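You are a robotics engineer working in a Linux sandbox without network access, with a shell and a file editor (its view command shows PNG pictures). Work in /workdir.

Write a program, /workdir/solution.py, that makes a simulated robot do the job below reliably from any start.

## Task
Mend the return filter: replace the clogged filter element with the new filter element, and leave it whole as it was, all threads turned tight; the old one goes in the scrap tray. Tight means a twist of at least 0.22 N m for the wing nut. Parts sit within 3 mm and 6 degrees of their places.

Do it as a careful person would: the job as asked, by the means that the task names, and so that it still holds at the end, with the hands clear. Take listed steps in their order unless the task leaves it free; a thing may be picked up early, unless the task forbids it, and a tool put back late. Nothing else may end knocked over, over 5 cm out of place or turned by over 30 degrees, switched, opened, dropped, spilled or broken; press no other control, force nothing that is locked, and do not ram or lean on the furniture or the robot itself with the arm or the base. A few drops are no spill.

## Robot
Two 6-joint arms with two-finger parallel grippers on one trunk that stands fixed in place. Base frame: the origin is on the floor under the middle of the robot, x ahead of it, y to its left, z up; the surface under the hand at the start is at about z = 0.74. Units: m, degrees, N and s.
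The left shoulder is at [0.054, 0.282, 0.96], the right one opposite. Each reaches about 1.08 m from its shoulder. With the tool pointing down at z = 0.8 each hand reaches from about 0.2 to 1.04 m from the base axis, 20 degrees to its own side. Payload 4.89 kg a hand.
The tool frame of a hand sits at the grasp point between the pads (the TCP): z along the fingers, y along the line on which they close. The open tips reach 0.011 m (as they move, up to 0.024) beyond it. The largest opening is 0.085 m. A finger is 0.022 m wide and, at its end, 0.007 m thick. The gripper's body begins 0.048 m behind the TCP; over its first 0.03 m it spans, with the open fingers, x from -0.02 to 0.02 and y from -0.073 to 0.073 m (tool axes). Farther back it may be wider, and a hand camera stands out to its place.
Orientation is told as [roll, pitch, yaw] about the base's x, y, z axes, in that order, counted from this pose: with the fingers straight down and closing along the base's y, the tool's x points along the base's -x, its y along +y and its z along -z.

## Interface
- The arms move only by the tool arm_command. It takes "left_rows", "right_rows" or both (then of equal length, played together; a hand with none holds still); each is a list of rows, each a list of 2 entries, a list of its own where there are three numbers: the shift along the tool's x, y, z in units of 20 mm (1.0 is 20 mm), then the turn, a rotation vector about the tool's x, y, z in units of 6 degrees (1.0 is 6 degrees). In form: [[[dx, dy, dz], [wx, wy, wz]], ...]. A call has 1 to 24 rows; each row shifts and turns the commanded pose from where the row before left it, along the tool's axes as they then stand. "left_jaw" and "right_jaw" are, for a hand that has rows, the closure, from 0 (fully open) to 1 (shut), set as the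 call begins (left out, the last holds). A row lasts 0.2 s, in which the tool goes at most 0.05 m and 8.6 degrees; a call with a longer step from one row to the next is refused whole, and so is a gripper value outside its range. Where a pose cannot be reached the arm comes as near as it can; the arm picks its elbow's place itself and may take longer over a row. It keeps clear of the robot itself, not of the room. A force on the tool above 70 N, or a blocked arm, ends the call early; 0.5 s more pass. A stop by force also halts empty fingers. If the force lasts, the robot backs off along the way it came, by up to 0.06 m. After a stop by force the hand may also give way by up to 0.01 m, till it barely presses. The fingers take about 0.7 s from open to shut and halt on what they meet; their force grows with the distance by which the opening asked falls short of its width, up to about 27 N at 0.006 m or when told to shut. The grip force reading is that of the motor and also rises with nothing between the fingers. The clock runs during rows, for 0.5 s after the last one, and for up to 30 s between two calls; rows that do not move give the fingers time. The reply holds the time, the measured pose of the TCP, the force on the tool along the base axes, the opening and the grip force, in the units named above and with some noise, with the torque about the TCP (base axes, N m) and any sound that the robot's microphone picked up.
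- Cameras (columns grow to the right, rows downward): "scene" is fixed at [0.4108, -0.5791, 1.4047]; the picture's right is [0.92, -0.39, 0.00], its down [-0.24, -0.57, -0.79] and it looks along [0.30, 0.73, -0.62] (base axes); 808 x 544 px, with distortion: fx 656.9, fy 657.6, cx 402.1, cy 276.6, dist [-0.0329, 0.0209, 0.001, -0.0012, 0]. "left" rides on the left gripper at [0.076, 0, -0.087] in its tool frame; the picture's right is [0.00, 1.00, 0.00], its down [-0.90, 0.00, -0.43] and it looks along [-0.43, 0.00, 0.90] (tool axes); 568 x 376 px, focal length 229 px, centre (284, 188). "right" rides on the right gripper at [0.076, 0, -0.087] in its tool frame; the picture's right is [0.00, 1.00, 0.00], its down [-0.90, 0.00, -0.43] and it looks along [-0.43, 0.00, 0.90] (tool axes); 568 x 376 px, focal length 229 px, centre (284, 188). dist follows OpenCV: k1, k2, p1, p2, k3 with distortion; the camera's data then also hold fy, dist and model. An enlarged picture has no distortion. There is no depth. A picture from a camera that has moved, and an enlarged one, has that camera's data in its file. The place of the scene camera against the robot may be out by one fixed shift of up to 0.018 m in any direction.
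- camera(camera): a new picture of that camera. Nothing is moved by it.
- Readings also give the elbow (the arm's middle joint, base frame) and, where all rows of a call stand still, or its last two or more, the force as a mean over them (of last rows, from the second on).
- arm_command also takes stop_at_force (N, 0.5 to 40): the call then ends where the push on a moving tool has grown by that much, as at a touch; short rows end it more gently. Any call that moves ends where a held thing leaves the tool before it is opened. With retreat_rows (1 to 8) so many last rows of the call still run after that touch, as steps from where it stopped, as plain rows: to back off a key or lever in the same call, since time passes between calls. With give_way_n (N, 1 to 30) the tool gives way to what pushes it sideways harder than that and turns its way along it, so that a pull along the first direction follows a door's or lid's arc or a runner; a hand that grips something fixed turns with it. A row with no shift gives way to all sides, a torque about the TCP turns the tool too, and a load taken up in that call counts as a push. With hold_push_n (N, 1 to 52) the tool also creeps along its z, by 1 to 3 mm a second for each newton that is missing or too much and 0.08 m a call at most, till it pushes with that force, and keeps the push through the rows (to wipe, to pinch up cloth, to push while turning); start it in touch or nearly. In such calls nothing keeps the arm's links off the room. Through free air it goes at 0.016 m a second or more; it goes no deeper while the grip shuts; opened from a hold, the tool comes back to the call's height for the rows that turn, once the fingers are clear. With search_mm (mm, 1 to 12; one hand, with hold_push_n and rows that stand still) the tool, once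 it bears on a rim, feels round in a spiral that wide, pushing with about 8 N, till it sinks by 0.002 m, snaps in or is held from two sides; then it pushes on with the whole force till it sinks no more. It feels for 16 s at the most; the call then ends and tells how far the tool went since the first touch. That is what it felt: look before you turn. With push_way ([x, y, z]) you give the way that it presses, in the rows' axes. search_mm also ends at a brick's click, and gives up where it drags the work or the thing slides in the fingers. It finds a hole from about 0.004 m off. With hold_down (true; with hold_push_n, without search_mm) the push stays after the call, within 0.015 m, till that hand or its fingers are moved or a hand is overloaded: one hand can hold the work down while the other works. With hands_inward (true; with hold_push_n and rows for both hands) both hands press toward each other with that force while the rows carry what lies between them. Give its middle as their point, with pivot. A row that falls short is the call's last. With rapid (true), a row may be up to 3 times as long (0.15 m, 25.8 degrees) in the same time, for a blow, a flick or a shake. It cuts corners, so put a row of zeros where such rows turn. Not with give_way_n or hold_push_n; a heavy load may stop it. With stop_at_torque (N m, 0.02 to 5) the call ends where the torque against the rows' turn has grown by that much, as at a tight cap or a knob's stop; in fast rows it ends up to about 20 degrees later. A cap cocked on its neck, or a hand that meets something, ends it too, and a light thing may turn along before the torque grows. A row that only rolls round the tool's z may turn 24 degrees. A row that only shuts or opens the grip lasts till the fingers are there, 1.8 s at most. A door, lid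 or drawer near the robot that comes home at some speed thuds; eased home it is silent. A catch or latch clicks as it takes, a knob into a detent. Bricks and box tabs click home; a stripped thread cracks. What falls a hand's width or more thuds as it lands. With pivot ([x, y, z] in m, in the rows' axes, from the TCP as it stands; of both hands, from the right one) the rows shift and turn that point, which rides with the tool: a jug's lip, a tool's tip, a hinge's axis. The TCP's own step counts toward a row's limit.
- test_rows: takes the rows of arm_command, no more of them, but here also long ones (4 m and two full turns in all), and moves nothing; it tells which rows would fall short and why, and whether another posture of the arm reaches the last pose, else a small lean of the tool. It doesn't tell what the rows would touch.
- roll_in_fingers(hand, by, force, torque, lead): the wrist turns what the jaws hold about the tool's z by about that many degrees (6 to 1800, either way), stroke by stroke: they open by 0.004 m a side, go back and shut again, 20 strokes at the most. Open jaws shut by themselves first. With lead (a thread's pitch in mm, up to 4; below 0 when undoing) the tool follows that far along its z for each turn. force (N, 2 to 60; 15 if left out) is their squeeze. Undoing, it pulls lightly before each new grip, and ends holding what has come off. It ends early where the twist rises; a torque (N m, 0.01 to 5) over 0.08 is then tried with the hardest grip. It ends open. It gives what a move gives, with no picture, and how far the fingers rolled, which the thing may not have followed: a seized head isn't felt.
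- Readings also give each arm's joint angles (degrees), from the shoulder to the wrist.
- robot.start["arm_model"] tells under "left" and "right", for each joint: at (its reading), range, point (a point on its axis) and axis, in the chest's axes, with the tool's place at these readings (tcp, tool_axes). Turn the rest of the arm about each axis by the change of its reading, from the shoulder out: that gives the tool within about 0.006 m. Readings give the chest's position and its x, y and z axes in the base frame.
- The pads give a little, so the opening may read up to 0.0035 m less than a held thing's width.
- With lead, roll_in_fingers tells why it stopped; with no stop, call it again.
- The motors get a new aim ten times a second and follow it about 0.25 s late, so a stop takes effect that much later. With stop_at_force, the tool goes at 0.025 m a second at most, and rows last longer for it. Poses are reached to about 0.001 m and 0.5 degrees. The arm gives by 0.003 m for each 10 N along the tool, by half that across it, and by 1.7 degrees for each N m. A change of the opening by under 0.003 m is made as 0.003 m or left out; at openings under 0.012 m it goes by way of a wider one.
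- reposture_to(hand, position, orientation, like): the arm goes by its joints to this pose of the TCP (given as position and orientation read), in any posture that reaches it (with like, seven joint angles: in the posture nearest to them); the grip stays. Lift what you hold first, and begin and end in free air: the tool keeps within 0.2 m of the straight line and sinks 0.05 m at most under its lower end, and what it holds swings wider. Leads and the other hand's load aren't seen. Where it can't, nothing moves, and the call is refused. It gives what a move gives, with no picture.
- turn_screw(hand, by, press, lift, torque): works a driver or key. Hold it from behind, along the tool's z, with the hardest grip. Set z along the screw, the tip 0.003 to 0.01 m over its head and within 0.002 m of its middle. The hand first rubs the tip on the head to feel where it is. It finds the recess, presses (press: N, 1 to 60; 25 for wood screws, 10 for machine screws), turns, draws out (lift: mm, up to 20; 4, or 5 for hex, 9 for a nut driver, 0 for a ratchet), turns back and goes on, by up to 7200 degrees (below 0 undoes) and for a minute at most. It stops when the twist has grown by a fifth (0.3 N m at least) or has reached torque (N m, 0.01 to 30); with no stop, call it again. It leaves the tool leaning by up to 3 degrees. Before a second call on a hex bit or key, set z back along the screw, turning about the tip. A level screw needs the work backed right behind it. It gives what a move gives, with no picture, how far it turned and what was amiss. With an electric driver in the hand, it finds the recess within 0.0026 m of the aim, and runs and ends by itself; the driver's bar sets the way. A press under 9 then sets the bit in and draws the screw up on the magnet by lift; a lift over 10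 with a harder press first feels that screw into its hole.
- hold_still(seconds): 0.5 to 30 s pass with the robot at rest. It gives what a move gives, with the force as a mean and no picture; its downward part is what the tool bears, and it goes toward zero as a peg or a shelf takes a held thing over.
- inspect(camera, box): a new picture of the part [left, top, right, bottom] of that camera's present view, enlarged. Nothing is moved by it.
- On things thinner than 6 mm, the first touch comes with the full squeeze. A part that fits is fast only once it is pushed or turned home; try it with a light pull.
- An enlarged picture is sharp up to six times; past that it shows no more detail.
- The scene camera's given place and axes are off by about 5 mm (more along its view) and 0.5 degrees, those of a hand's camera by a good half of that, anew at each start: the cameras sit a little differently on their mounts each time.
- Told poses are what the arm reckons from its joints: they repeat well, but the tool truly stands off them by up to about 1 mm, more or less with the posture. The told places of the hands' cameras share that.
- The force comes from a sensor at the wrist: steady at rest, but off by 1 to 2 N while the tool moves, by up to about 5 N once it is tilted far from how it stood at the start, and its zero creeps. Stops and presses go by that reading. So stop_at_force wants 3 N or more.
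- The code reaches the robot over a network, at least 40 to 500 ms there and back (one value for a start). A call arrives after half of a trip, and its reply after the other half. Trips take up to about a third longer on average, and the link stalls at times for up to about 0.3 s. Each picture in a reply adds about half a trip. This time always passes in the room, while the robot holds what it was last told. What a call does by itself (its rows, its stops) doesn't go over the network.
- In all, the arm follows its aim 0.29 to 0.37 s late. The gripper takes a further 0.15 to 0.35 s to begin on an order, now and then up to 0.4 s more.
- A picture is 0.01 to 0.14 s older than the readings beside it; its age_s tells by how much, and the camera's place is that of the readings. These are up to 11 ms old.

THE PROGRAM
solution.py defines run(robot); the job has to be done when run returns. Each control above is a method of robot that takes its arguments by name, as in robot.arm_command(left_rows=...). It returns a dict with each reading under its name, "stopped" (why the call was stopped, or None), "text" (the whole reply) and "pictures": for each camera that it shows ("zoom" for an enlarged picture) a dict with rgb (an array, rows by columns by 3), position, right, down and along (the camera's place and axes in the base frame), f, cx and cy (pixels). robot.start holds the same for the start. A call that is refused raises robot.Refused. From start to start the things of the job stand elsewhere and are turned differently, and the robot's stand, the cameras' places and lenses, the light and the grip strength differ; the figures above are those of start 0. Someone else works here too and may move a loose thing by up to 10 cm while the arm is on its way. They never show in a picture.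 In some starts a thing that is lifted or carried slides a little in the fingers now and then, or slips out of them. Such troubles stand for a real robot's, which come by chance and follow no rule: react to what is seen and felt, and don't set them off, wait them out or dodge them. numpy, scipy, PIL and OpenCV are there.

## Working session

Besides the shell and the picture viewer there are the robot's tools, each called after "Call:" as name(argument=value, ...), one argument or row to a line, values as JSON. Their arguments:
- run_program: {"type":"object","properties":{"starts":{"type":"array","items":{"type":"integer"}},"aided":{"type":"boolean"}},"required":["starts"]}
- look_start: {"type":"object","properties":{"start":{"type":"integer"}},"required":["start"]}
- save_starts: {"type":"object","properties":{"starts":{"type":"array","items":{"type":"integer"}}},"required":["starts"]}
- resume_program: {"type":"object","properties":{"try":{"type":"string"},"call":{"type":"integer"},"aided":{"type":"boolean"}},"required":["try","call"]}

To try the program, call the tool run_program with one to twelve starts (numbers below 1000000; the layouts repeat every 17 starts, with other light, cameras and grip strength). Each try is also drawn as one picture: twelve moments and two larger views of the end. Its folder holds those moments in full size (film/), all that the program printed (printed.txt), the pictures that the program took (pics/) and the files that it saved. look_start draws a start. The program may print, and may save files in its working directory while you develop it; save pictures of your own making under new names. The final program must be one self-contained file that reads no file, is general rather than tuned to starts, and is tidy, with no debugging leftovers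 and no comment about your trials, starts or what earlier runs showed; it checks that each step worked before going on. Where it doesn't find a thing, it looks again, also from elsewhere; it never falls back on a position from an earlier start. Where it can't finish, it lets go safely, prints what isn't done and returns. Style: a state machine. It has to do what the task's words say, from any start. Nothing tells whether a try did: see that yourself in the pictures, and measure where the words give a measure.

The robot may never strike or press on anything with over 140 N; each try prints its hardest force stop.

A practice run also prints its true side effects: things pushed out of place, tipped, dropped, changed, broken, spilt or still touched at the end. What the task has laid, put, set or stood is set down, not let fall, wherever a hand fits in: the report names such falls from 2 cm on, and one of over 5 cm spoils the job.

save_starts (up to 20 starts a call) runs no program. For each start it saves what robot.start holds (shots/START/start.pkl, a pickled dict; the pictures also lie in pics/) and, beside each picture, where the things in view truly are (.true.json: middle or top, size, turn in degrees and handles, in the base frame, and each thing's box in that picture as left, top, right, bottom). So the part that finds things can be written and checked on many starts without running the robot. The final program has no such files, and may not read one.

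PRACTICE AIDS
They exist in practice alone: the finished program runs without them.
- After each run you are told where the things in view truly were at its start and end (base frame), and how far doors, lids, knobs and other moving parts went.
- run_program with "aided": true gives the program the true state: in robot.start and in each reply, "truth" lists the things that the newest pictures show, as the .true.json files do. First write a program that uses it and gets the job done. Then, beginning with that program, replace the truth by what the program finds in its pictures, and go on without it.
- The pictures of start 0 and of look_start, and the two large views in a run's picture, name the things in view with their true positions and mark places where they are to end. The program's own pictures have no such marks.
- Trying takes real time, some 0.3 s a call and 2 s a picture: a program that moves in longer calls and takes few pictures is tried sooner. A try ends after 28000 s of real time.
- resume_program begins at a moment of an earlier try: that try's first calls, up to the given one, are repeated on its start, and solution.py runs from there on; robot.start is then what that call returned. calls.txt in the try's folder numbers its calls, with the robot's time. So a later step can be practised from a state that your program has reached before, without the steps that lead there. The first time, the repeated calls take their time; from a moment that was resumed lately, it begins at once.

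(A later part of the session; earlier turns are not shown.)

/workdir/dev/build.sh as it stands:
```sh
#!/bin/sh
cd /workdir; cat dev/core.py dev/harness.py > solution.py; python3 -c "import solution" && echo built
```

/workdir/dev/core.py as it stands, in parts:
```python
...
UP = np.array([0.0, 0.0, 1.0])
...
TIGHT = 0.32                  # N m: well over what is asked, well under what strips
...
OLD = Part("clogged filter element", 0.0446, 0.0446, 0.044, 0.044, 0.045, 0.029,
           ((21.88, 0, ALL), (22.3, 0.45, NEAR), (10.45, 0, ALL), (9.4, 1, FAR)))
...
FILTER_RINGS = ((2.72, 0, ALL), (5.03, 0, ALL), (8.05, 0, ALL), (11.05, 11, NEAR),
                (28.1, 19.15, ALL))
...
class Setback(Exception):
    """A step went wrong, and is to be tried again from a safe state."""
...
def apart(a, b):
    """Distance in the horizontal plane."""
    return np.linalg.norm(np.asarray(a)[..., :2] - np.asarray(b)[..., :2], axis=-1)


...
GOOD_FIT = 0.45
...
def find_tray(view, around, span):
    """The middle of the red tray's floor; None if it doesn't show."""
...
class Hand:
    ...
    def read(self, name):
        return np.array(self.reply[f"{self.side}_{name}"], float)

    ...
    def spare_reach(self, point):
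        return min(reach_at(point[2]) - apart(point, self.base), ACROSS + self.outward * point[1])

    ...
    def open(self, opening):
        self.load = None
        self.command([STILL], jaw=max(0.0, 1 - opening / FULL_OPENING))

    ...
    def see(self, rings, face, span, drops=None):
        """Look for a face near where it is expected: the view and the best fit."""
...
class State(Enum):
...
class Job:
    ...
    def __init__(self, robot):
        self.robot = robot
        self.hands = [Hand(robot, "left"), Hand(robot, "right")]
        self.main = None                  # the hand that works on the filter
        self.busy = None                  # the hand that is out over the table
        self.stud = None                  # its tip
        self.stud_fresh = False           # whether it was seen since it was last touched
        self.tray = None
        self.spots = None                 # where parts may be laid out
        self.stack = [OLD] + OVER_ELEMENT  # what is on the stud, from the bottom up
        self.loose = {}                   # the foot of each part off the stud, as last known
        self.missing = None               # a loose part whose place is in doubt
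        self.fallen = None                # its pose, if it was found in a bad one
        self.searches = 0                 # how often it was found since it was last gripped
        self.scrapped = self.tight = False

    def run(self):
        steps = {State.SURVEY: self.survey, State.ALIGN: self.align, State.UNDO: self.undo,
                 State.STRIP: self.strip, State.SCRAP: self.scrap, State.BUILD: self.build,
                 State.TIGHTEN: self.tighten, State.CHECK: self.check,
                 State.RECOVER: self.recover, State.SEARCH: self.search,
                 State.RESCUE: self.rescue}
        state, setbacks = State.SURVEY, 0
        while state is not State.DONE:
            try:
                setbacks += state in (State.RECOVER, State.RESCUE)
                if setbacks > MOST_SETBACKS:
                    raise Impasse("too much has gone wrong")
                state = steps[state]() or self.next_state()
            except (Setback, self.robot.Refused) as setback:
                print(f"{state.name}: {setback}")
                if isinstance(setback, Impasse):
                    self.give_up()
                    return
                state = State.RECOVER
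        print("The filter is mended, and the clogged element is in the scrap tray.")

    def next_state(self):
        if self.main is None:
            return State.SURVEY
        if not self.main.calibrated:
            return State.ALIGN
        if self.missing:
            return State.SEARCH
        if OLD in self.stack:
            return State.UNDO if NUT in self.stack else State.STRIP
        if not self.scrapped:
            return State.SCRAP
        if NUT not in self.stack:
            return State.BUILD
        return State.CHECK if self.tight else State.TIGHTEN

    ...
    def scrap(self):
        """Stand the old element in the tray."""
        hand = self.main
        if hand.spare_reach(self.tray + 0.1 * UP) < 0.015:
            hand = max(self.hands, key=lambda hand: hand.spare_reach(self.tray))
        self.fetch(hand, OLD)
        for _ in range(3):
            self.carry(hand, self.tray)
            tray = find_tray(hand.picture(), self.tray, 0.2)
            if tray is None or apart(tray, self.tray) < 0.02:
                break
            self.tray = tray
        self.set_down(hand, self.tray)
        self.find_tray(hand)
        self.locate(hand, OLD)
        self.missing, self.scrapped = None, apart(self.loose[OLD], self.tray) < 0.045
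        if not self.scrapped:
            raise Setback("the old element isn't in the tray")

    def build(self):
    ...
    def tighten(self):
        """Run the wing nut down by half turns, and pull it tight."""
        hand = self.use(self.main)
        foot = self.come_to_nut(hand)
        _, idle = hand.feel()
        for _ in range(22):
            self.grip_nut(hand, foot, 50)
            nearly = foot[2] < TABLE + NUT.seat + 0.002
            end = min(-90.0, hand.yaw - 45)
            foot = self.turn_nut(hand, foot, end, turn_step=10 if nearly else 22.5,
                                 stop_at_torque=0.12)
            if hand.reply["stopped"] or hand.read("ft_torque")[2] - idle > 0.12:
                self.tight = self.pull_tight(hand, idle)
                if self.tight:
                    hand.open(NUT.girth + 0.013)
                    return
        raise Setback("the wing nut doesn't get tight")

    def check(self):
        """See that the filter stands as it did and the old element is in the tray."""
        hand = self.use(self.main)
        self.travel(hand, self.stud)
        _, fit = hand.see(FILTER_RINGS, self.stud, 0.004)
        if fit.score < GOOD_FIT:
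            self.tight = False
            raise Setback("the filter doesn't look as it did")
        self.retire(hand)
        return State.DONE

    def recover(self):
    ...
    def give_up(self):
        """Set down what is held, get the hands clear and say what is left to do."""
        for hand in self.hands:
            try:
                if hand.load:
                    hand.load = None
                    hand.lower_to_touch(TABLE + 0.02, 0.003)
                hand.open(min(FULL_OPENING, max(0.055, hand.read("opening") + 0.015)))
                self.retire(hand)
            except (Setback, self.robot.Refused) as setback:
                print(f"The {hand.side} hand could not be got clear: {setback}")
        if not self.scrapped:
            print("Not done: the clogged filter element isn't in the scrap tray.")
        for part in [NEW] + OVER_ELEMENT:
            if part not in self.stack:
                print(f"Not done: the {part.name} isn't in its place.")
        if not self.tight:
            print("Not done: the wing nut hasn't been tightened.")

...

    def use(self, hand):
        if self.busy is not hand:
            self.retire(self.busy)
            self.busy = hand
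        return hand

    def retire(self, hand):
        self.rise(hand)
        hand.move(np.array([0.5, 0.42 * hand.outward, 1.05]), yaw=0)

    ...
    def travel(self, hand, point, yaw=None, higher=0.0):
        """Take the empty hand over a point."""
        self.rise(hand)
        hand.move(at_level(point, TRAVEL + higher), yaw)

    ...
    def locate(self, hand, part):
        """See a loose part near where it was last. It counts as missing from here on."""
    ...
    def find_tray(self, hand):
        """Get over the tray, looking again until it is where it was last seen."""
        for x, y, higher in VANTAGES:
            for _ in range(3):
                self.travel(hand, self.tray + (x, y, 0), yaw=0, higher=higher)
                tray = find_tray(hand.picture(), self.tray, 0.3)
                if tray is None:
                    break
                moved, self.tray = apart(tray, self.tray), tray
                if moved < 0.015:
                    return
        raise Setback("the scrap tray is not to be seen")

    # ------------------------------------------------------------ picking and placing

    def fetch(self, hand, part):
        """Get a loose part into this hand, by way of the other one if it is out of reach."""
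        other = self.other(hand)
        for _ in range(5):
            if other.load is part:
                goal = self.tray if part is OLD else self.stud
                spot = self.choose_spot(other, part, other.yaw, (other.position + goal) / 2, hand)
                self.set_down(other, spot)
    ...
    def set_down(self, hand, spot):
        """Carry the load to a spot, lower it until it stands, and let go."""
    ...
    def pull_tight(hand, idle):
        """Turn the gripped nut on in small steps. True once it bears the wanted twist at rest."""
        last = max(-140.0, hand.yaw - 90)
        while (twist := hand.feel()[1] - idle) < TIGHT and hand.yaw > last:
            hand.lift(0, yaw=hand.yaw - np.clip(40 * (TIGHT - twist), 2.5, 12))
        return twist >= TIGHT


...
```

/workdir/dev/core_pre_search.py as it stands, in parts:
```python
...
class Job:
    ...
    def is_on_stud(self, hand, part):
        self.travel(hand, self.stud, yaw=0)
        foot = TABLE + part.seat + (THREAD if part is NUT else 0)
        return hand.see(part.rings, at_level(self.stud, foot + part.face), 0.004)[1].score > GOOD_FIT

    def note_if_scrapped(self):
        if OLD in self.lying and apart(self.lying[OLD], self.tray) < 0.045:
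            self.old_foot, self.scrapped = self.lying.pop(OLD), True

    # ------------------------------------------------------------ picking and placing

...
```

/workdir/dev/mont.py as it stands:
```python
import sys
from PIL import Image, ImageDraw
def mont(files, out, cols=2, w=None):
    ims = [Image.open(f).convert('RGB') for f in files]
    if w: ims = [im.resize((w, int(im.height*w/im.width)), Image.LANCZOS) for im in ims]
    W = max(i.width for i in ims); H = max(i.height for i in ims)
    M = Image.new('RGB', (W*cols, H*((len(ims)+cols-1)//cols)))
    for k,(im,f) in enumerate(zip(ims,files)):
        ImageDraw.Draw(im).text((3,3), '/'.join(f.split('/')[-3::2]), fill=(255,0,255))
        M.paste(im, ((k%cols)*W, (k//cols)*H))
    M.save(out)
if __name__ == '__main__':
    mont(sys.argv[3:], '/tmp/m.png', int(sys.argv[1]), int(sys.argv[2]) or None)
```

Call:
run_program(
  starts=[41,42,43,44,45,46,47,48,49,50,51,52],
)

```text
start 41: the program ran to its end; ended at 875 s after 593 calls; force stops 0; side effects: none; picture: runs/022_start41/film.png
truly, at the start (base frame, m): new filter element middle [0.864, 0.283, 0.762], turned 127.0 degrees; filter housing middle [0.785, 0.14, 0.82], turned -90.0 degrees; sealing collar middle [0.785, 0.14, 0.866], turned -90.0 degrees; wing nut middle [0.785, 0.14, 0.879], turned -90.0 degrees; filter scrap top [0.825, -0.085, 0.744], turned -90.0 degrees; scrap tray middle [0.825, -0.085, 0.757], turned -90.0 degrees
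truly, at the end (base frame, m): new filter element middle [0.785, 0.139, 0.807], turned 126.0 degrees; bypass disc middle [0.785, 0.14, 0.833], turned -89.0 degrees; magnet ring middle [0.785, 0.14, 0.841], turned -90.0 degrees; element spring middle [0.785, 0.14, 0.851], turned -90.0 degrees; filter housing middle [0.785, 0.14, 0.82], turned -90.0 degrees; sealing collar middle [0.785, 0.14, 0.866], turned -91.0 degrees; wing nut middle [0.785, 0.14, 0.879], turned 78.0 degrees; clogged filter element middle [0.825, -0.086, 0.766], turned -82.0 degrees; filter scrap top [0.825, -0.085, 0.744], turned -90.0 degrees
SCRAP: the left arm was stopped in row 5 (left hand): the held thing left the tool; the commanded pose is now the measured one
BUILD: the filter housing is no longer where it was
The filter is mended, and the clogged element is in the scrap tray.

start 42: the program ran to its end; ended at 868 s after 564 calls; force stops 0; side effects: none; picture: runs/022_start42/film.png
truly, at the start (base frame, m): new filter element middle [0.868, 0.234, 0.762], turned 154.0 degrees; filter housing middle [0.835, 0.04, 0.82], turned -90.0 degrees; sealing collar middle [0.835, 0.04, 0.866], turned -90.0 degrees; wing nut middle [0.835, 0.04, 0.879], turned -90.0 degrees; filter scrap top [0.875, -0.185, 0.744], turned -90.0 degrees; filter head middle [0.835, 0.04, 0.814], turned -90.0 degrees
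truly, at the end (base frame, m): new filter element middle [0.835, 0.039, 0.807], turned 153.0 degrees; bypass disc middle [0.835, 0.04, 0.833], turned -90.0 degrees; magnet ring middle [0.835, 0.04, 0.841], turned -90.0 degrees; element spring middle [0.836, 0.039, 0.851], turned -95.0 degrees; filter housing middle [0.835, 0.04, 0.82], turned -91.0 degrees; sealing collar middle [0.835, 0.04, 0.866], turned -91.0 degrees; wing nut middle [0.835, 0.04, 0.879], turned 79.0 degrees; clogged filter element middle [0.87, -0.184, 0.766], turned -90.0 degrees; filter scrap top [0.875, -0.185, 0.744], turned -90.0 degrees
SCRAP: the clogged filter element is no longer where it was
The filter is mended, and the clogged element is in the scrap tray.

start 43: the program ran to its end; ended at 759 s after 553 calls; force stops 0; side effects: none; picture: runs/022_start43/film.png
truly, at the start (base frame, m): new filter element middle [0.787, 0.287, 0.762], turned -25.0 degrees; filter housing middle [0.785, -0.01, 0.82], turned -90.0 degrees; sealing collar middle [0.785, -0.01, 0.866], turned -90.0 degrees; wing nut middle [0.785, -0.01, 0.879], turned -90.0 degrees; filter scrap top [0.825, -0.235, 0.744], turned -90.0 degrees; scrap tray middle [0.825, -0.235, 0.757], turned -90.0 degrees; filter head middle [0.785, -0.01, 0.814], turned -90.0 degrees
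truly, at the end (base frame, m): new filter element middle [0.785, -0.01, 0.807], turned -25.0 degrees; filter housing middle [0.785, -0.01, 0.82], turned -90.0 degrees; sealing collar middle [0.785, -0.01, 0.866], turned -91.0 degrees; wing nut middle [0.785, -0.01, 0.879], turned 82.0 degrees; filter scrap top [0.825, -0.235, 0.744], turned -90.0 degrees
The filter is mended, and the clogged element is in the scrap tray.

start 44: the program ran to its end; ended at 893 s after 538 calls; force stops 0; side effects: none; picture: runs/022_start44/film.png
truly, at the start (base frame, m): new filter element middle [0.803, 0.202, 0.762], turned -127.0 degrees; filter housing middle [0.735, -0.06, 0.82], turned -90.0 degrees; sealing collar middle [0.735, -0.06, 0.866], turned -90.0 degrees; wing nut middle [0.735, -0.06, 0.879], turned -90.0 degrees; filter scrap top [0.775, -0.285, 0.744], turned -90.0 degrees; scrap tray middle [0.775, -0.285, 0.757], turned -90.0 degrees
truly, at the end (base frame, m): new filter element middle [0.735, -0.06, 0.807], turned -127.0 degrees; filter housing middle [0.735, -0.06, 0.82], turned -91.0 degrees; sealing collar middle [0.735, -0.06, 0.866], turned -91.0 degrees; wing nut middle [0.735, -0.06, 0.879], turned 82.0 degrees; filter scrap top [0.775, -0.285, 0.744], turned -90.0 degrees; scrap tray middle [0.775, -0.285, 0.757], turned -90.0 degrees
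The filter is mended, and the clogged element is in the scrap tray.

start 45: the program ran to its end; ended at 932 s after 562 calls; force stops 0; side effects: none; picture: runs/022_start45/film.png
truly, at the start (base frame, m): new filter element middle [0.916, 0.309, 0.762], turned -144.0 degrees; filter housing middle [0.835, 0.14, 0.82], turned -90.0 degrees; sealing collar middle [0.835, 0.14, 0.866], turned -90.0 degrees; wing nut middle [0.835, 0.14, 0.879], turned -90.0 degrees; filter scrap top [0.875, -0.085, 0.744], turned -90.0 degrees; filter head middle [0.835, 0.14, 0.814], turned -90.0 degrees
truly, at the end (base frame, m): new filter element middle [0.835, 0.14, 0.807], turned -145.0 degrees; bypass disc middle [0.835, 0.139, 0.833], turned -91.0 degrees; magnet ring middle [0.835, 0.14, 0.841], turned -91.0 degrees; element spring middle [0.836, 0.14, 0.851], turned -111.0 degrees; filter housing middle [0.835, 0.14, 0.82], turned -91.0 degrees; sealing collar middle [0.835, 0.14, 0.866], turned -91.0 degrees; wing nut middle [0.835, 0.14, 0.879], turned 82.0 degrees; clogged filter element middle [0.872, -0.086, 0.766], turned -90.0 degrees; filter scrap top [0.875, -0.085, 0.744], turned -90.0 degrees
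BUILD: the element spring is no longer where it was
The filter is mended, and the clogged element is in the scrap tray.

start 46: the program ran to its end; ended at 780 s after 545 calls; force stops 0; side effects: none; picture: runs/022_start46/film.png
truly, at the start (base frame, m): new filter element middle [0.834, 0.232, 0.762], turned 61.0 degrees; filter housing middle [0.785, 0.04, 0.82], turned -90.0 degrees; sealing collar middle [0.785, 0.04, 0.866], turned -90.0 degrees; wing nut middle [0.785, 0.04, 0.879], turned -90.0 degrees; filter scrap top [0.825, -0.185, 0.744], turned -90.0 degrees; scrap tray middle [0.825, -0.185, 0.757], turned -90.0 degrees; filter head middle [0.785, 0.04, 0.814], turned -90.0 degrees
truly, at the end (base frame, m): new filter element middle [0.785, 0.04, 0.807], turned 60.0 degrees; magnet ring middle [0.786, 0.04, 0.841], turned -90.0 degrees; element spring middle [0.786, 0.04, 0.851], turned -90.0 degrees; filter housing middle [0.786, 0.04, 0.82], turned -90.0 degrees; sealing collar middle [0.785, 0.04, 0.866], turned -90.0 degrees; wing nut middle [0.785, 0.04, 0.879], turned 84.0 degrees; clogged filter element middle [0.819, -0.185, 0.766], turned -90.0 degrees; filter scrap top [0.825, -0.185, 0.744], turned -90.0 degrees
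The filter is mended, and the clogged element is in the scrap tray.

start 47: the program ran to its end; ended at 835 s after 604 calls; force stops 0; side effects: none; picture: runs/022_start47/film.png
truly, at the start (base frame, m): new filter element middle [0.678, 0.148, 0.762], turned 86.0 degrees; filter housing middle [0.785, 0.14, 0.82], turned -90.0 degrees; sealing collar middle [0.785, 0.14, 0.866], turned -90.0 degrees; wing nut middle [0.785, 0.14, 0.879], turned -90.0 degrees; filter scrap top [0.825, -0.085, 0.744], turned -90.0 degrees; filter head middle [0.785, 0.14, 0.814], turned -90.0 degrees; scrap tray middle [0.825, -0.085, 0.757], turned -90.0 degrees
truly, at the end (base frame, m): new filter element middle [0.785, 0.139, 0.807], turned 85.0 degrees; bypass disc middle [0.785, 0.14, 0.833], turned -88.0 degrees; magnet ring middle [0.785, 0.14, 0.841], turned -90.0 degrees; element spring middle [0.786, 0.139, 0.851], turned -90.0 degrees; filter housing middle [0.785, 0.139, 0.82], turned -90.0 degrees; sealing collar middle [0.785, 0.14, 0.866], turned -90.0 degrees; wing nut middle [0.785, 0.14, 0.879], turned 28.0 degrees; clogged filter element middle [0.823, -0.084, 0.766], turned -81.0 degrees; filter scrap top [0.825, -0.085, 0.744], turned -90.0 degrees
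SCRAP: the clogged filter element slipped out
BUILD: the bypass disc slipped out
The filter is mended, and the clogged element is in the scrap tray.

start 48: the program ran to its end; ended at 763 s after 549 calls; force stops 0; side effects: none; picture: runs/022_start48/film.png
truly, at the start (base frame, m): new filter element middle [0.776, 0.222, 0.762], turned 66.0 degrees; filter housing middle [0.835, 0.09, 0.82], turned -90.0 degrees; sealing collar middle [0.835, 0.09, 0.866], turned -90.0 degrees; wing nut middle [0.835, 0.09, 0.879], turned -90.0 degrees; filter scrap top [0.875, -0.135, 0.744], turned -90.0 degrees
truly, at the end (base frame, m): new filter element middle [0.835, 0.09, 0.807], turned 65.0 degrees; magnet ring middle [0.835, 0.09, 0.841], turned -90.0 degrees; element spring middle [0.836, 0.09, 0.851], turned -91.0 degrees; filter housing middle [0.835, 0.09, 0.82], turned -91.0 degrees; sealing collar middle [0.835, 0.09, 0.866], turned -91.0 degrees; wing nut middle [0.835, 0.09, 0.879], turned 80.0 degrees; clogged filter element middle [0.871, -0.135, 0.766], turned -90.0 degrees; filter scrap top [0.875, -0.135, 0.744], turned -90.0 degrees
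The filter is mended, and the clogged element is in the scrap tray.

start 49: the program ran to its end; ended at 819 s after 537 calls; force stops 0; side effects: none; picture: runs/022_start49/film.png
truly, at the start (base frame, m): new filter element middle [0.869, 0.311, 0.762], turned 1.0 degrees; filter housing middle [0.885, 0.09, 0.82], turned -90.0 degrees; sealing collar middle [0.885, 0.09, 0.866], turned -90.0 degrees; wing nut middle [0.885, 0.09, 0.879], turned -90.0 degrees; filter scrap top [0.925, -0.135, 0.744], turned -90.0 degrees
truly, at the end (base frame, m): new filter element middle [0.885, 0.09, 0.807], turned 0.0 degrees; bypass disc middle [0.885, 0.09, 0.833], turned -90.0 degrees; magnet ring middle [0.885, 0.09, 0.841], turned -90.0 degrees; element spring middle [0.886, 0.09, 0.851], turned -90.0 degrees; filter housing middle [0.885, 0.09, 0.82], turned -91.0 degrees; sealing collar middle [0.885, 0.09, 0.866], turned -91.0 degrees; wing nut middle [0.885, 0.09, 0.879], turned 82.0 degrees; clogged filter element middle [0.92, -0.136, 0.766], turned -90.0 degrees; filter scrap top [0.925, -0.135, 0.744], turned -90.0 degrees
The filter is mended, and the clogged element is in the scrap tray.

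start 50: the program ran to its end; ended at 735 s after 556 calls; force stops 0; side effects: none; picture: runs/022_start50/film.png
truly, at the start (base frame, m): new filter element middle [0.732, 0.038, 0.762], turned -16.0 degrees; filter housing middle [0.835, -0.06, 0.82], turned -90.0 degrees; sealing collar middle [0.835, -0.06, 0.866], turned -90.0 degrees; wing nut middle [0.835, -0.06, 0.879], turned -90.0 degrees; filter scrap top [0.875, -0.285, 0.744], turned -90.0 degrees; scrap tray middle [0.875, -0.285, 0.757], turned -90.0 degrees
truly, at the end (base frame, m): new filter element middle [0.835, -0.06, 0.807], turned -15.0 degrees; filter housing middle [0.835, -0.06, 0.82], turned -90.0 degrees; sealing collar middle [0.835, -0.06, 0.866], turned -87.0 degrees; wing nut middle [0.835, -0.06, 0.879], turned -58.0 degrees; clogged filter element middle [0.873, -0.285, 0.766], turned -90.0 degrees; filter scrap top [0.875, -0.285, 0.744], turned -90.0 degrees
BUILD: the new filter element is no longer where it was
The filter is mended, and the clogged element is in the scrap tray.

start 51: the program ran to its end; ended at 705 s after 512 calls; force stops 0; side effects: none; picture: runs/022_start51/film.png
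truly, at the start (base frame, m): new filter element middle [0.828, 0.149, 0.762], turned 99.0 degrees; filter housing middle [0.685, 0.04, 0.82], turned -90.0 degrees; sealing collar middle [0.685, 0.04, 0.866], turned -90.0 degrees; wing nut middle [0.685, 0.04, 0.879], turned -90.0 degrees; filter scrap top [0.725, -0.185, 0.744], turned -90.0 degrees; filter head middle [0.685, 0.04, 0.814], turned -90.0 degrees
truly, at the end (base frame, m): new filter element middle [0.685, 0.04, 0.807], turned 98.0 degrees; filter housing middle [0.685, 0.04, 0.82], turned -91.0 degrees; sealing collar middle [0.685, 0.04, 0.866], turned -91.0 degrees; wing nut middle [0.685, 0.04, 0.879], turned 80.0 degrees; clogged filter element middle [0.724, -0.186, 0.766], turned -90.0 degrees; filter scrap top [0.725, -0.185, 0.744], turned -90.0 degrees; scrap tray middle [0.725, -0.185, 0.757], turned -90.0 degrees
The filter is mended, and the clogged element is in the scrap tray.

start 52: the program ran to its end; ended at 922 s after 631 calls; force stops 0; side effects: none; picture: runs/022_start52/film.png
truly, at the start (base frame, m): new filter element middle [0.707, 0.223, 0.762], turned -97.0 degrees; filter housing middle [0.835, 0.09, 0.82], turned -90.0 degrees; sealing collar middle [0.835, 0.09, 0.866], turned -90.0 degrees; wing nut middle [0.835, 0.09, 0.879], turned -90.0 degrees; filter scrap top [0.875, -0.135, 0.744], turned -90.0 degrees; scrap tray middle [0.875, -0.135, 0.757], turned -90.0 degrees; filter head middle [0.835, 0.09, 0.814], turned -90.0 degrees
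truly, at the end (base frame, m): new filter element middle [0.835, 0.09, 0.807], turned -98.0 degrees; bypass disc middle [0.835, 0.09, 0.833], turned -91.0 degrees; magnet ring middle [0.835, 0.09, 0.841], turned -91.0 degrees; element spring middle [0.836, 0.09, 0.851], turned -106.0 degrees; filter housing middle [0.835, 0.09, 0.82], turned -88.0 degrees; sealing collar middle [0.835, 0.09, 0.866], turned -92.0 degrees; wing nut middle [0.835, 0.09, 0.879], turned 80.0 degrees; clogged filter element middle [0.871, -0.134, 0.766], turned -90.0 degrees; filter scrap top [0.875, -0.135, 0.744], turned -90.0 degrees
STRIP: the filter housing slipped out
BUILD: the element spring is no longer where it was
BUILD: the filter housing slipped out
The filter is mended, and the clogged element is in the scrap tray.
```

View /workdir/runs/022_start43/film.png

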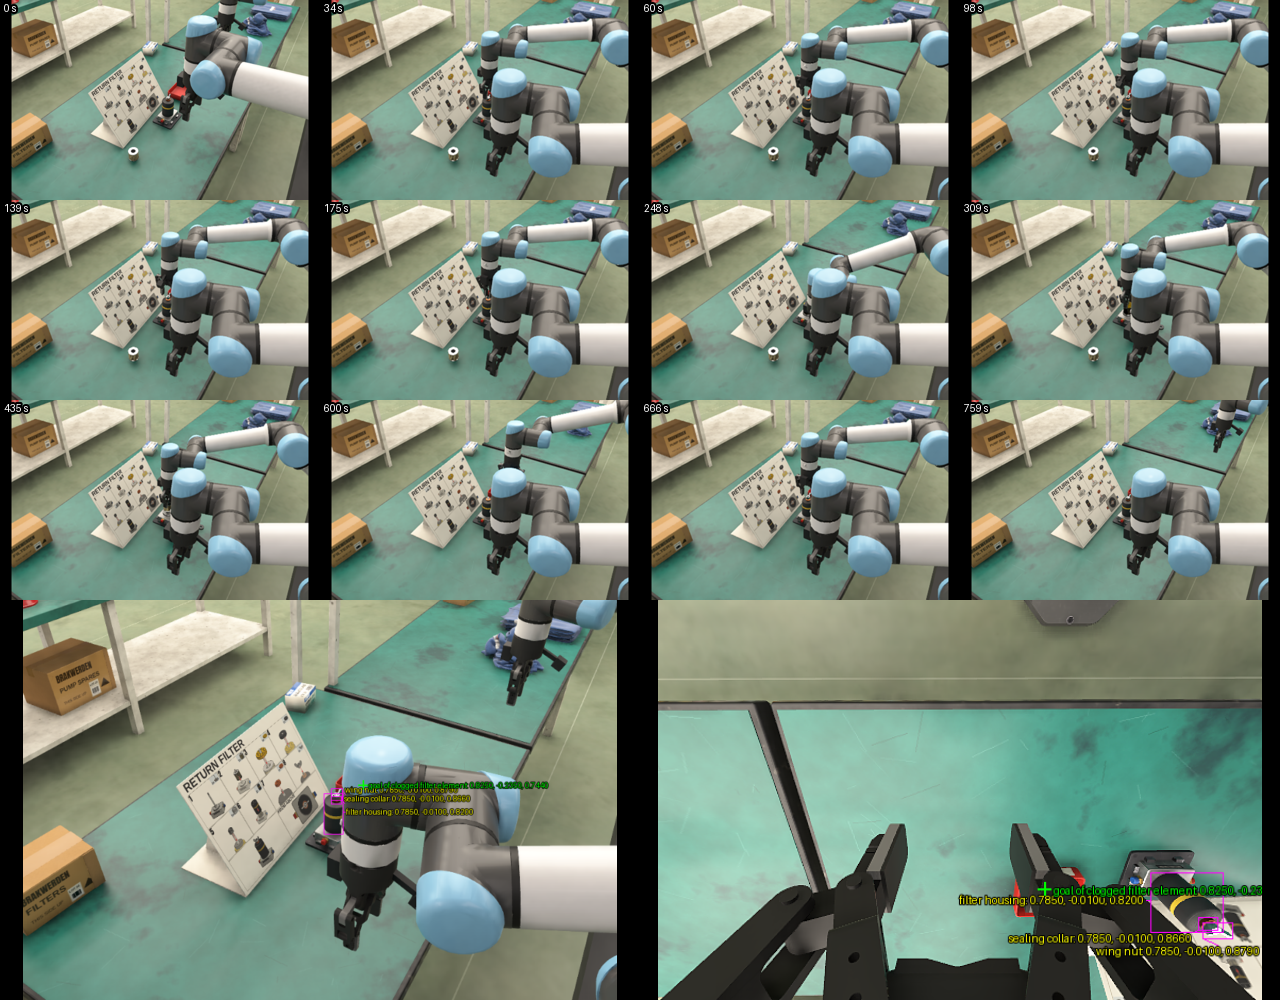

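View /workdir/runs/022_start44/film.png

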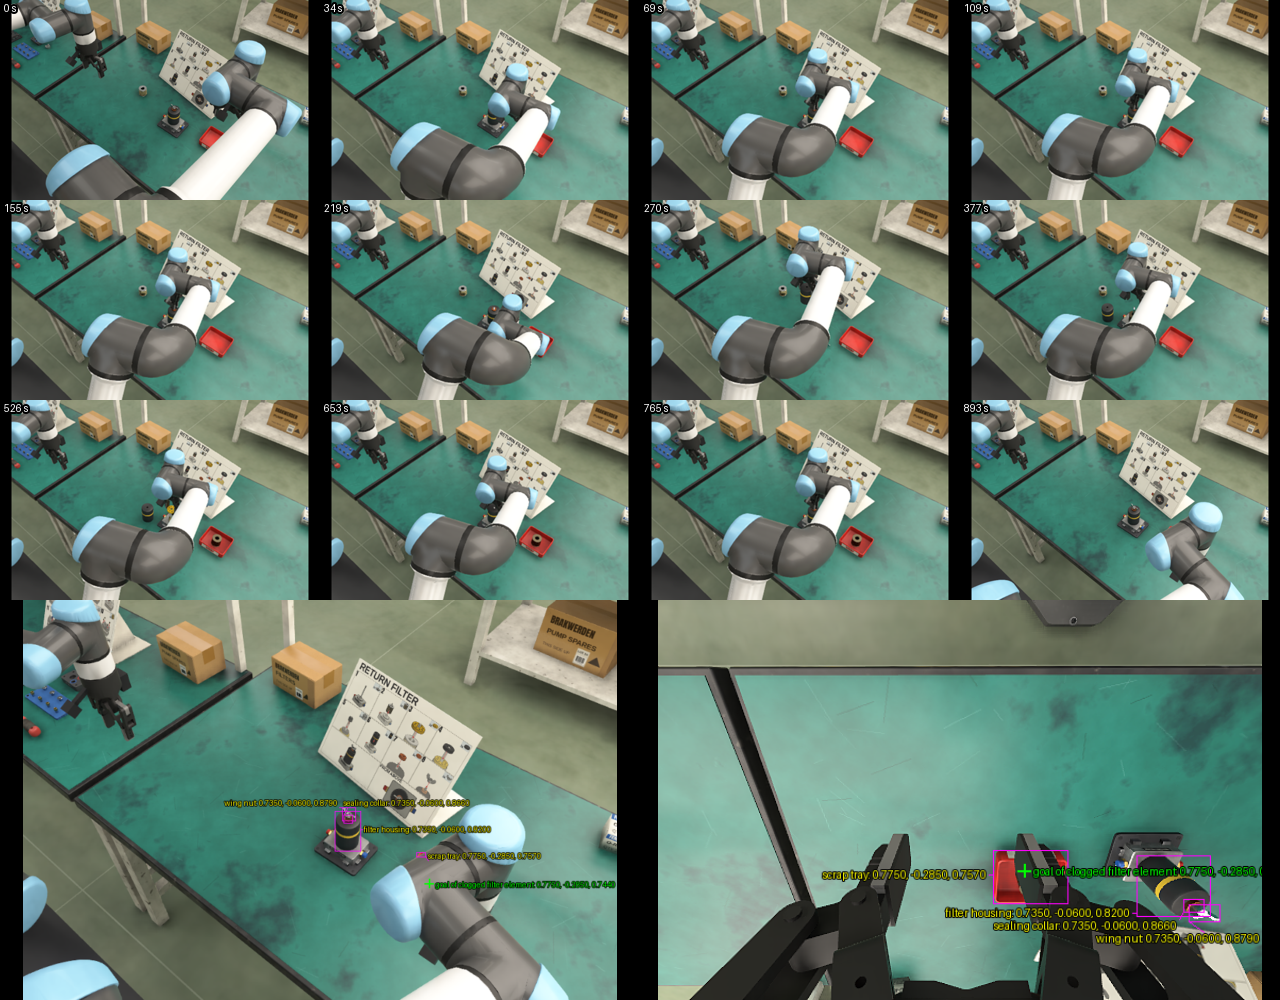

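```bash
cd /workdir; ls runs/022_start43 runs/022_start43/film; tail -n 22 runs/022_start43/calls.txt | cut -c1-260; ls runs/022_start43/pics | tail -n 12
```

```text
runs/022_start43:
calls.txt
film
film.png
pics
printed.txt
solution.py

runs/022_start43/film:
00_0s.png
01_34s.png
02_60s.png
03_98s.png
04_139s.png
05_175s.png
06_248s.png
07_309s.png
08_435s.png
09_600s.png
10_666s.png
11_759s.png
532 731.4 s arm_command
533 732.4 s arm_command
534 733.9 s arm_command
535 734.8 s arm_command
536 736.4 s arm_command
537 737.3 s arm_command
538 738.8 s arm_command
539 739.8 s arm_command
540 741.3 s arm_command
541 742.2 s arm_command
542 743.8 s arm_command
543 744.7 s arm_command
544 746.2 s arm_command
545 747.2 s arm_command
546 748.7 s arm_command
547 749.6 s arm_command
548 751.2 s arm_command
549 752.7 s arm_command
550 753.6 s arm_command
551 754.6 s arm_command
552 754.7 s inspect
553 759.0 s arm_command
558_zoom.json
558_zoom.png
563_zoom.json
563_zoom.png
569_zoom.json
569_zoom.png
574_zoom.json
574_zoom.png
579_zoom.json
579_zoom.png
604_zoom.json
604_zoom.png
```

```bash
cd /workdir; ls runs/022_start43/pics | tr '\n' ' '; echo; grep -n "camera" runs/022_start43/calls.txt | tail -n 8; cat dev/drop.py; cat dev/harness.py
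```

```text
000_left.json 000_left.png 000_right.json 000_right.png 000_scene.json 000_scene.png 002_left.json 002_left.png 003_zoom.json 003_zoom.png 004_zoom.json 004_zoom.png 007_right.json 007_right.png 008_zoom.json 008_zoom.png 009_zoom.json 009_zoom.png 014_zoom.json 014_zoom.png 018_zoom.json 018_zoom.png 021_zoom.json 021_zoom.png 025_zoom.json 025_zoom.png 028_right.json 028_right.png 031_zoom.json 031_zoom.png 033_zoom.json 033_zoom.png 042_zoom.json 042_zoom.png 048_zoom.json 048_zoom.png 055_zoom.json 055_zoom.png 061_zoom.json 061_zoom.png 067_zoom.json 067_zoom.png 074_zoom.json 074_zoom.png 080_zoom.json 080_zoom.png 087_zoom.json 087_zoom.png 100_zoom.json 100_zoom.png 113_zoom.json 113_zoom.png 126_zoom.json 126_zoom.png 139_zoom.json 139_zoom.png 154_zoom.json 154_zoom.png 168_right.json 168_right.png 171_zoom.json 171_zoom.png 172_zoom.json 172_zoom.png 176_zoom.json 176_zoom.png 189_right.json 189_right.png 191_zoom.json 191_zoom.png 192_zoom.json 192_zoom.png 197_zoom.json 197_zoom.png 209_right.json 209_right.png 211_zoom.json 211_zoom.png 212_zoom.json 212_zoom.png 217_zoom.json 217_zoom.png 230_right.json 230_right.png 232_zoom.json 232_zoom.png 233_zoom.json 233_zoom.png 237_zoom.json 237_zoom.png 249_right.json 249_right.png 251_zoom.json 251_zoom.png 252_zoom.json 252_zoom.png 257_zoom.json 257_zoom.png 270_right.json 270_right.png 272_zoom.json 272_zoom.png 273_zoom.json 273_zoom.png 277_zoom.json 277_zoom.png 282_right.json 282_right.png 290_right.json 290_right.png 292_zoom.json 292_zoom.png 294_zoom.json 294_zoom.png 299_zoom.json 299_zoom.png 302_zoom.json 302_zoom.png 305_zoom.json 305_zoom.png 308_zoom.json 308_zoom.png 311_zoom.json 311_zoom.png 314_zoom.json 314_zoom.png 319_zoom.json 319_zoom.png 332_zoom.json 332_zoom.png 335_zoom.json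 335_zoom.png 339_zoom.json 339_zoom.png 344_zoom.json 344_zoom.png 358_zoom.json 358_zoom.png 361_zoom.json 361_zoom.png 364_zoom.json 364_zoom.png 368_zoom.json 368_zoom.png 374_zoom.json 374_zoom.png 383_zoom.json 383_zoom.png 386_zoom.json 386_zoom.png 389_zoom.json 389_zoom.png 394_zoom.json 394_zoom.png 398_zoom.json 398_zoom.png 406_zoom.json 406_zoom.png 409_zoom.json 409_zoom.png 412_zoom.json 412_zoom.png 417_zoom.json 417_zoom.png 422_zoom.json 422_zoom.png 431_zoom.json 431_zoom.png 434_zoom.json 434_zoom.png 437_zoom.json 437_zoom.png 442_zoom.json 442_zoom.png 446_zoom.json 446_zoom.png 458_zoom.json 458_zoom.png 462_zoom.json 462_zoom.png 465_zoom.json 465_zoom.png 469_zoom.json 469_zoom.png 474_zoom.json 474_zoom.png 486_zoom.json 486_zoom.png 489_zoom.json 489_zoom.png 490_zoom.json 490_zoom.png 494_zoom.json 494_zoom.png 498_zoom.json 498_zoom.png 505_zoom.json 505_zoom.png 524_zoom.json 524_zoom.png 527_zoom.json 527_zoom.png 532_zoom.json 532_zoom.png 537_zoom.json 537_zoom.png 542_zoom.json 542_zoom.png 548_zoom.json 548_zoom.png 553_zoom.json 553_zoom.png 558_zoom.json 558_zoom.png 563_zoom.json 563_zoom.png 569_zoom.json 569_zoom.png 574_zoom.json 574_zoom.png 579_zoom.json 579_zoom.png 604_zoom.json 604_zoom.png 
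140:140 205.6 s camera
159:159 227.8 s camera
177:177 255.6 s camera
196:196 278.7 s camera
214:214 301.4 s camera
233:233 326.9 s camera
245:245 341.9 s camera
252:252 352.0 s camera


# ======== drop experiment (practice only) ========
import random as _rnd
_D = dict(armed=None, n=0)
_DROP = dict(p=0.22, most=3, parts=None)
_mv = Hand.move
def _move(h, target, *a, **k):
    if h.load and _D['armed'] is not None and not k.get('stop_at_force'):
        L = np.linalg.norm(target - h.aim)
        if _D['armed'] > L:
            _D['armed'] -= L
        else:
            way = (target - h.aim) / max(L, 1e-6)
            mid = h.aim + way * _D['armed']; rest = L - _D['armed']
            _D['armed'] = None; _D['n'] += 1
            _mv(h, mid)
            part = h.load; h.load = None
            _log('!! DROP', part.name, h.position + h.hold)
            cmd = h.command
            h.command = lambda rows, jaw=None, **s: cmd(rows, jaw=1 - (part.width + 0.0015) / FULL_OPENING, **s)
            try: _mv(h, mid + way * min(rest, 0.07), step=0.02)
            except Setback as e: _log('dropmove', e)
            finally: del h.command
            h.command([STILL] * 3)
            h.load = part
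            h.close()
            return False
    return _mv(h, target, *a, **k)
Hand.move = _move
_carry = Job.carry
def _c(job, hand, place):
    if not _D.get('seeded'): _D['seeded'] = True; _rnd.seed(int(1e7 * job.stud[0]))
    p = _DROP['parts'].get(hand.load.name[-6:], 0) if _DROP['parts'] else _DROP['p']
    if _D['n'] < _DROP['most'] and not job.missing and _rnd.random() < p:
        here = hand.aim + hand.hold
        _D['armed'] = _rnd.uniform(0.05, 1) * (apart(here, place) + abs(here[2] - place[2]) * 0.7 + 0.02)
    try: _carry(job, hand, place)
    finally: _D['armed'] = None
Job.carry = _c
_DROP['parts'] = {'lement': 0.3, 'spring': 0.1, 'ousing': 0.3, 'ng nut': 0.6, 's disc': 0.15, 't ring': 0.2, 'collar': 0.7}


# ======== development harness (not part of the program) ========
import pickle as _pk, time as _time, traceback as _tb
np.set_printoptions(precision=4, suppress=True, linewidth=200)
_LOG = []
def _log(*a):
    _LOG.append(' '.join(str(x) for x in a))
    if len(_LOG) % 20 == 0: _flush()
def _flush():
    open('log.txt', 'w').write('\n'.join(_LOG) + '\n')
    _pk.dump(_FITS, open('fits.pkl', 'wb'))
_FITS = []
_N = dict(call=0, zoom=0, truth=[])
class _Proxy:
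    def __init__(s, robot): s._r = robot; s.start = robot.start; s.Refused = robot.Refused
    def __getattr__(s, name):
        f = getattr(s._r, name)
        def call(**k):
            try: r = f(**k)
            except Exception as e:
                _log('  REFUSED', name, e); raise
            _N['call'] += 1
            if name in ('inspect', 'camera'):
                if name == 'inspect':
                    _N['zoom'] += 1; r['pictures']['zoom']['n'] = _N['zoom']
                _N['truth'] = r.get('truth', []); _N['reply'] = {k: v for k, v in r.items() if k != 'pictures'}
                _log(f"{_N['call']} {name} z{_N['zoom']} {k.get('box','')}")
                return r
            h = 'left' if 'left_rows' in k else 'right' if 'right_rows' in k else _N.get('h', 'left'); _N['h'] = h
            rows = k.get(h + '_rows', []); _N['pose'] = (h, r[h+'_position'], r[h+'_orientation'])
            d = np.sum([x[0] for x in rows], 0) * 20 if rows else 0; w = np.sum([x[1] for x in rows], 0) * 6 if rows else 0
            extra = [l for l in r['text'].split('\n') if l.strip() and not l.startswith(('left_', 'right_', 'clock', 'chest', 'left joints', 'right joints', 'truth')) and 'changed by as much' not in l and 'mean' not in l[:40]]
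            _log(f"{_N['call']} t={r['clock']:.0f} {h[0]} n{len(rows)} d={np.round(d,1)} w={np.round(w,1)}", *(f'{a[-6:]}={b:.2f}' for a, b in k.items() if 'rows' not in a),
                 f"p={r[h+'_position']} o={r[h+'_orientation']} F={r[h+'_ft_force']} Tz={r[h+'_ft_torque'][2]} op={r[h+'_opening']} g={r[h+'_grasp_force']}",
                 ('STOP ' + str(r['stopped'])[:90]) if r['stopped'] else '', ' | '.join(e[:110] for e in extra if not (r['stopped'] and str(r['stopped'])[:20] in e)))
            return r
        return call
def _name(rings):
    for n, v in globals().items():
        if isinstance(v, Part) and v.rings is rings and n != 'NEW': return 'ELEM' if n == 'OLD' else n
    return 'STUD' if rings is STUD_RINGS else 'FILTER' if rings is FILTER_RINGS else '?'
_fit = fit_rings
def fit_rings(view, rings, guess, span, drops=(0.0,)):
    f = _fit(view, rings, guess, span, drops); _N['view'] = view
    n = _name(rings); key = dict(ELEM='element', STUD='head', FILTER='head').get(n, n.lower())
    tr = [t for t in _N['truth'] if key in t['name'] and t.get('centre') is not None and not (key == 'element' and 'spring' in t['name'])]
    tr = min(tr, key=lambda t: apart(t['centre'], f.centre)) if tr else None
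    _log(f"      FIT {n} z{view.picture.get('n')} score={f.score:.2f} c={f.centre} dg={np.round((f.centre-guess)*1000,2)}", f"T {tr['centre']} {tr.get('foot_top_z')} tilt {tr.get('tilt')}" if tr else '')
    _FITS.append(dict(n=view.picture.get('n'), name=n, place=view.place, axes=view.axes, guess=guess, span=span, drops=drops, fit=tuple(f), truth=tr, pose=_N.get('pose'), where=[x.name for x in _tb.extract_stack()[-5:-1]]))
    return f
def _wrap(owner, name, show=None):
    f = getattr(owner, name) if owner is not None else globals()[name]
    static = owner is not None and isinstance(owner.__dict__[name], staticmethod)
    def g(*a, **k):
        if show is None: _log('>>', name, *[x.name if isinstance(x, Part) else x.side for x in a if isinstance(x, (Part, Hand))])
        try: r = f(*a, **k)
        except Setback as e:
            if not hasattr(e, 'told'): e.told = True; _log('!! SETBACK', name, e)
            raise
        if show: _log('     ', name, show(r, *a))
        return r
    if owner is None: globals()[name] = g
    else: setattr(owner, name, staticmethod(g) if static else g)
for _n in 'survey align undo strip scrap build tighten check recover give_up pick choose_spot carry set_down thread locate start_nut grasp calibrate search rescue grope tip_up look_round look_closely'.split(): _wrap(Job, _n)
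_ch = Job.check_hold
def _hold(h):
    b = h.held
    try: _ch(h)
    finally: _log(f'      HOLD {h.load.name} held={np.round(b*1000,2)} slid={1000*(h.held-b)[2]:.1f}', [(t['centre'], t['tilt']) for t in _N['truth'] if t['name'] == h.load.name], h.position + h.hold)
Job.check_hold = staticmethod(_hold)
_wrap(Job, 'nut_on_thread', lambda r, *a: r)
_wrap(None, 'wing_angle', lambda r, *a: (r, [t['yaw'] for t in _N['truth'] if 'nut' in t['name']], [t['foot_top_z'][0] for t in _N['truth'] if 'nut' in t['name']], round(a[1][2]-.011, 4)))
_wrap(None, 'solve_mount', lambda r, *a: (np.round(r[0][:3]*1000, 2), np.round(np.degrees(r[0][3:]), 2), r[1], round(r[2]*1000, 2)))
_wrap(None, 'find_tray', lambda r, *a: r)
_wrap(None, 'likely_places', lambda r, *a: [np.round(p[:2], 3).tolist() for p in r])
_fp = fit_pose
def fit_pose(view, part, track, span, taken):
    t0 = _time.process_time(); f = _fp(view, part, track, span, taken)
    tr = [t for t in _N['truth'] if t['name'] == part.name and t.get('centre') is not None]
    tr = tr[0] if tr else None
    _log(f"      POSE {part.name[-7:]} z{view.picture.get('n')} span={span} score={f.score:.2f} m={f.middle} ax={np.round(f.axis,2)} {_time.process_time()-t0:.1f}s", f"T e={np.round((f.middle-tr['centre'])*1000).astype(int)} tilt {tr.get('tilt')} yaw {tr.get('yaw')}" if tr else '')
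    _FITS.append(dict(n=view.picture.get('n'), name='pose', part=part.name, place=view.place, axes=view.axes, track=track, span=span, taken=taken, fit=tuple(f), truth=tr))
    return f
_wrap(None, 'odd_places', lambda r, *a: [np.round(p[:2], 3).tolist() for p in r])
_run = run
def run(robot):
    try: _run(_Proxy(robot))
    except BaseException:
        _log(_tb.format_exc()); raise
    finally: _flush()
```

```bash
cd /workdir; python3 dev/mont.py 2 1000 runs/022_start43/pics/290_right.png runs/022_start43/pics/292_zoom.png; for d in runs/022_start*; do echo -n "$d "; grep -c . $d/printed.txt; done
```

```text
runs/022_start41 3
runs/022_start42 2
runs/022_start43 1
runs/022_start44 1
runs/022_start45 2
runs/022_start46 1
runs/022_start47 3
runs/022_start48 1
runs/022_start49 1
runs/022_start50 2
runs/022_start51 1
runs/022_start52 4
```

View /tmp/m.png

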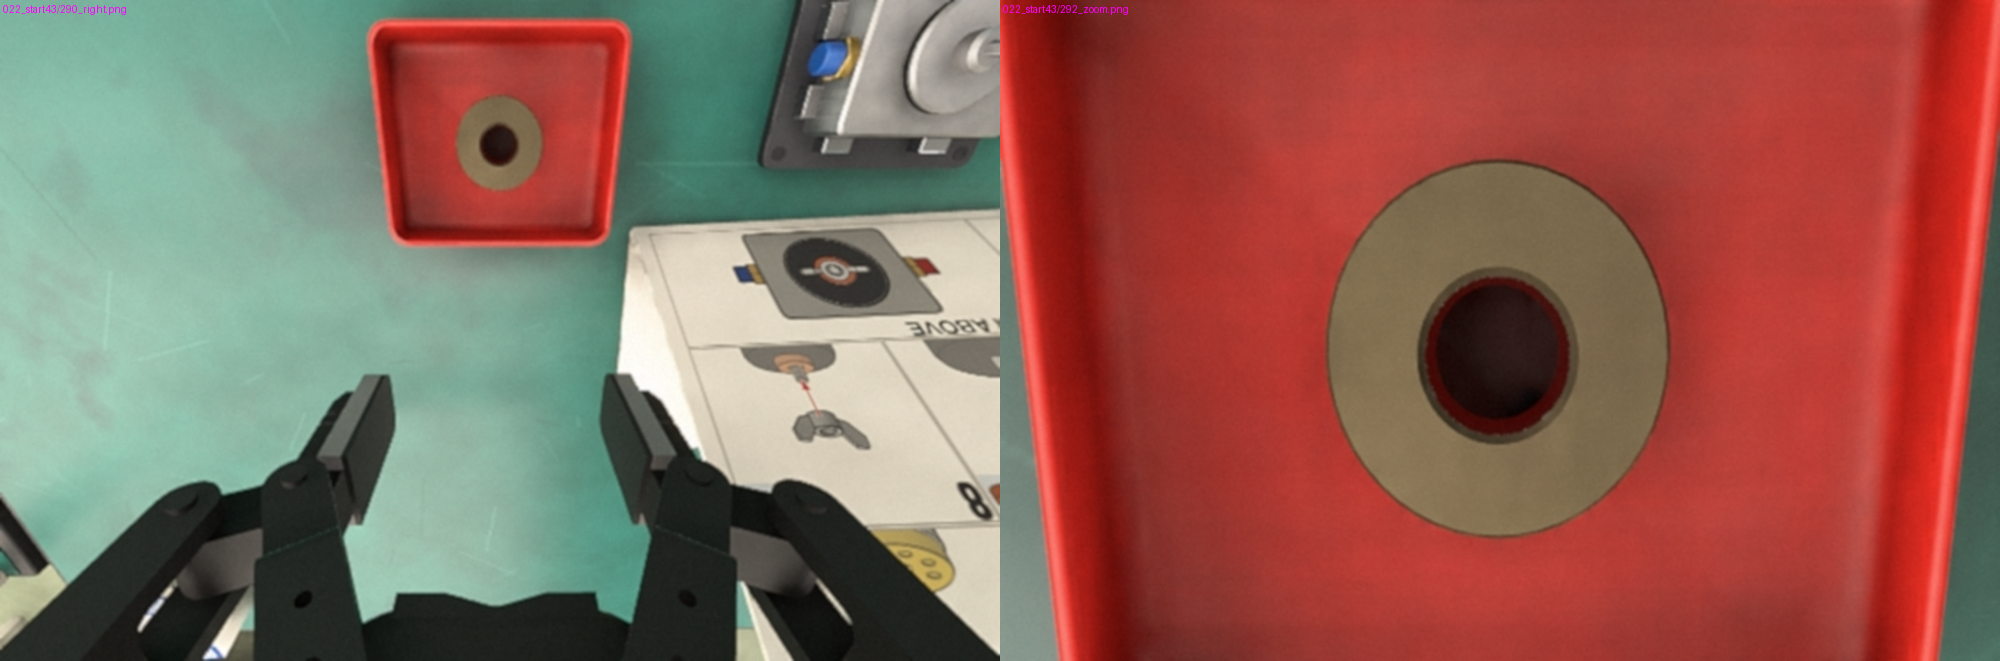

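```bash
cd /workdir; python3 - <<'EOF'
p='dev/core.py'; s=open(p).read()
def rep(a,b):
    global s
    assert s.count(a)==1,(s.count(a),a)
    s=s.replace(a,b)
rep("""        self.scrapped = self.tight = False
""","""        self.scrapped = False             # whether the old element was seen in the tray
        self.twist = 0.0                  # what the wing nut was felt to bear, in N m
""")
rep("""        print("The filter is mended, and the clogged element is in the scrap tray.")
""","""        print(f"The filter is mended, with {self.twist:.2f} N m on the wing nut, "
              "and the clogged element is in the scrap tray.")
""")
rep("return State.CHECK if self.tight else State.TIGHTEN","return State.TIGHTEN if self.twist < TIGHT else State.CHECK")
rep("""        hand = self.main
        if hand.spare_reach(self.tray + 0.1 * UP) < 0.015:
            hand = max(self.hands, key=lambda hand: hand.spare_reach(self.tray))
        self.fetch(hand, OLD)
""","""        hand = self.hand_for_tray()
        self.fetch(hand, OLD)
""")
rep("""        self.set_down(hand, self.tray)
        self.find_tray(hand)
        self.locate(hand, OLD)
        self.missing, self.scrapped = None, apart(self.loose[OLD], self.tray) < 0.045
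        if not self.scrapped:
            raise Setback("the old element isn't in the tray")
""","""        self.set_down(hand, self.tray)
        self.check_tray(hand)
""")
rep("""                self.tight = self.pull_tight(hand, idle)
                if self.tight:
""","""                self.twist = self.pull_tight(hand, idle)
                if self.twist >= TIGHT:
""")
rep("""        self.travel(hand, self.stud)
        _, fit = hand.see(FILTER_RINGS, self.stud, 0.004)
        if fit.score < GOOD_FIT:
            self.tight = False
            raise Setback("the filter doesn't look as it did")
        self.retire(hand)
        return State.DONE
""","""        self.travel(hand, self.stud, yaw=0)
        _, fit = hand.see(FILTER_RINGS, self.stud, 0.004)
        if fit.score < GOOD_FIT:
            self.twist = 0.0
            raise Setback("the filter doesn't look as it did")
        self.check_tray(self.use(self.hand_for_tray()))
        self.retire(self.busy)
        return State.DONE
""")
rep("        if not self.tight:\n","        if self.twist < TIGHT:\n")
rep("""    def use(self, hand):
""","""    def hand_for_tray(self):
        if self.main.spare_reach(self.tray + 0.1 * UP) > 0.015:
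            return self.main
        return max(self.hands, key=lambda hand: hand.spare_reach(self.tray))

    def use(self, hand):
""")
rep("""        raise Setback("the scrap tray is not to be seen")
""","""        raise Setback("the scrap tray is not to be seen")

    def check_tray(self, hand):
        \"\"\"See that the old element stands well within the tray.\"\"\"
        self.scrapped = False
        self.find_tray(hand)
        self.locate(hand, OLD)
        self.missing, self.scrapped = None, apart(self.loose[OLD], self.tray) < 0.045
        if not self.scrapped:
            raise Setback("the old element isn't in the tray")
""")
rep('''"""Turn the gripped nut on in small steps. True once it bears the wanted twist at rest."""''',
    '''"""Turn the gripped nut on in small steps till it is tight; returns its twist at rest."""''')
rep("        return twist >= TIGHT\n","        return twist\n")
open(p,'w').write(s)
EOF
grep -n "\.tight\b" dev/core.py; awk 'length>100' dev/core.py; python3 -m pyflakes dev/core.py 2>&1 | head; cat dev/core.py dev/harness.py dev/drop.py > solution.py; python3 -m py_compile solution.py
```

```text
python3.13: No module named pyflakes
```

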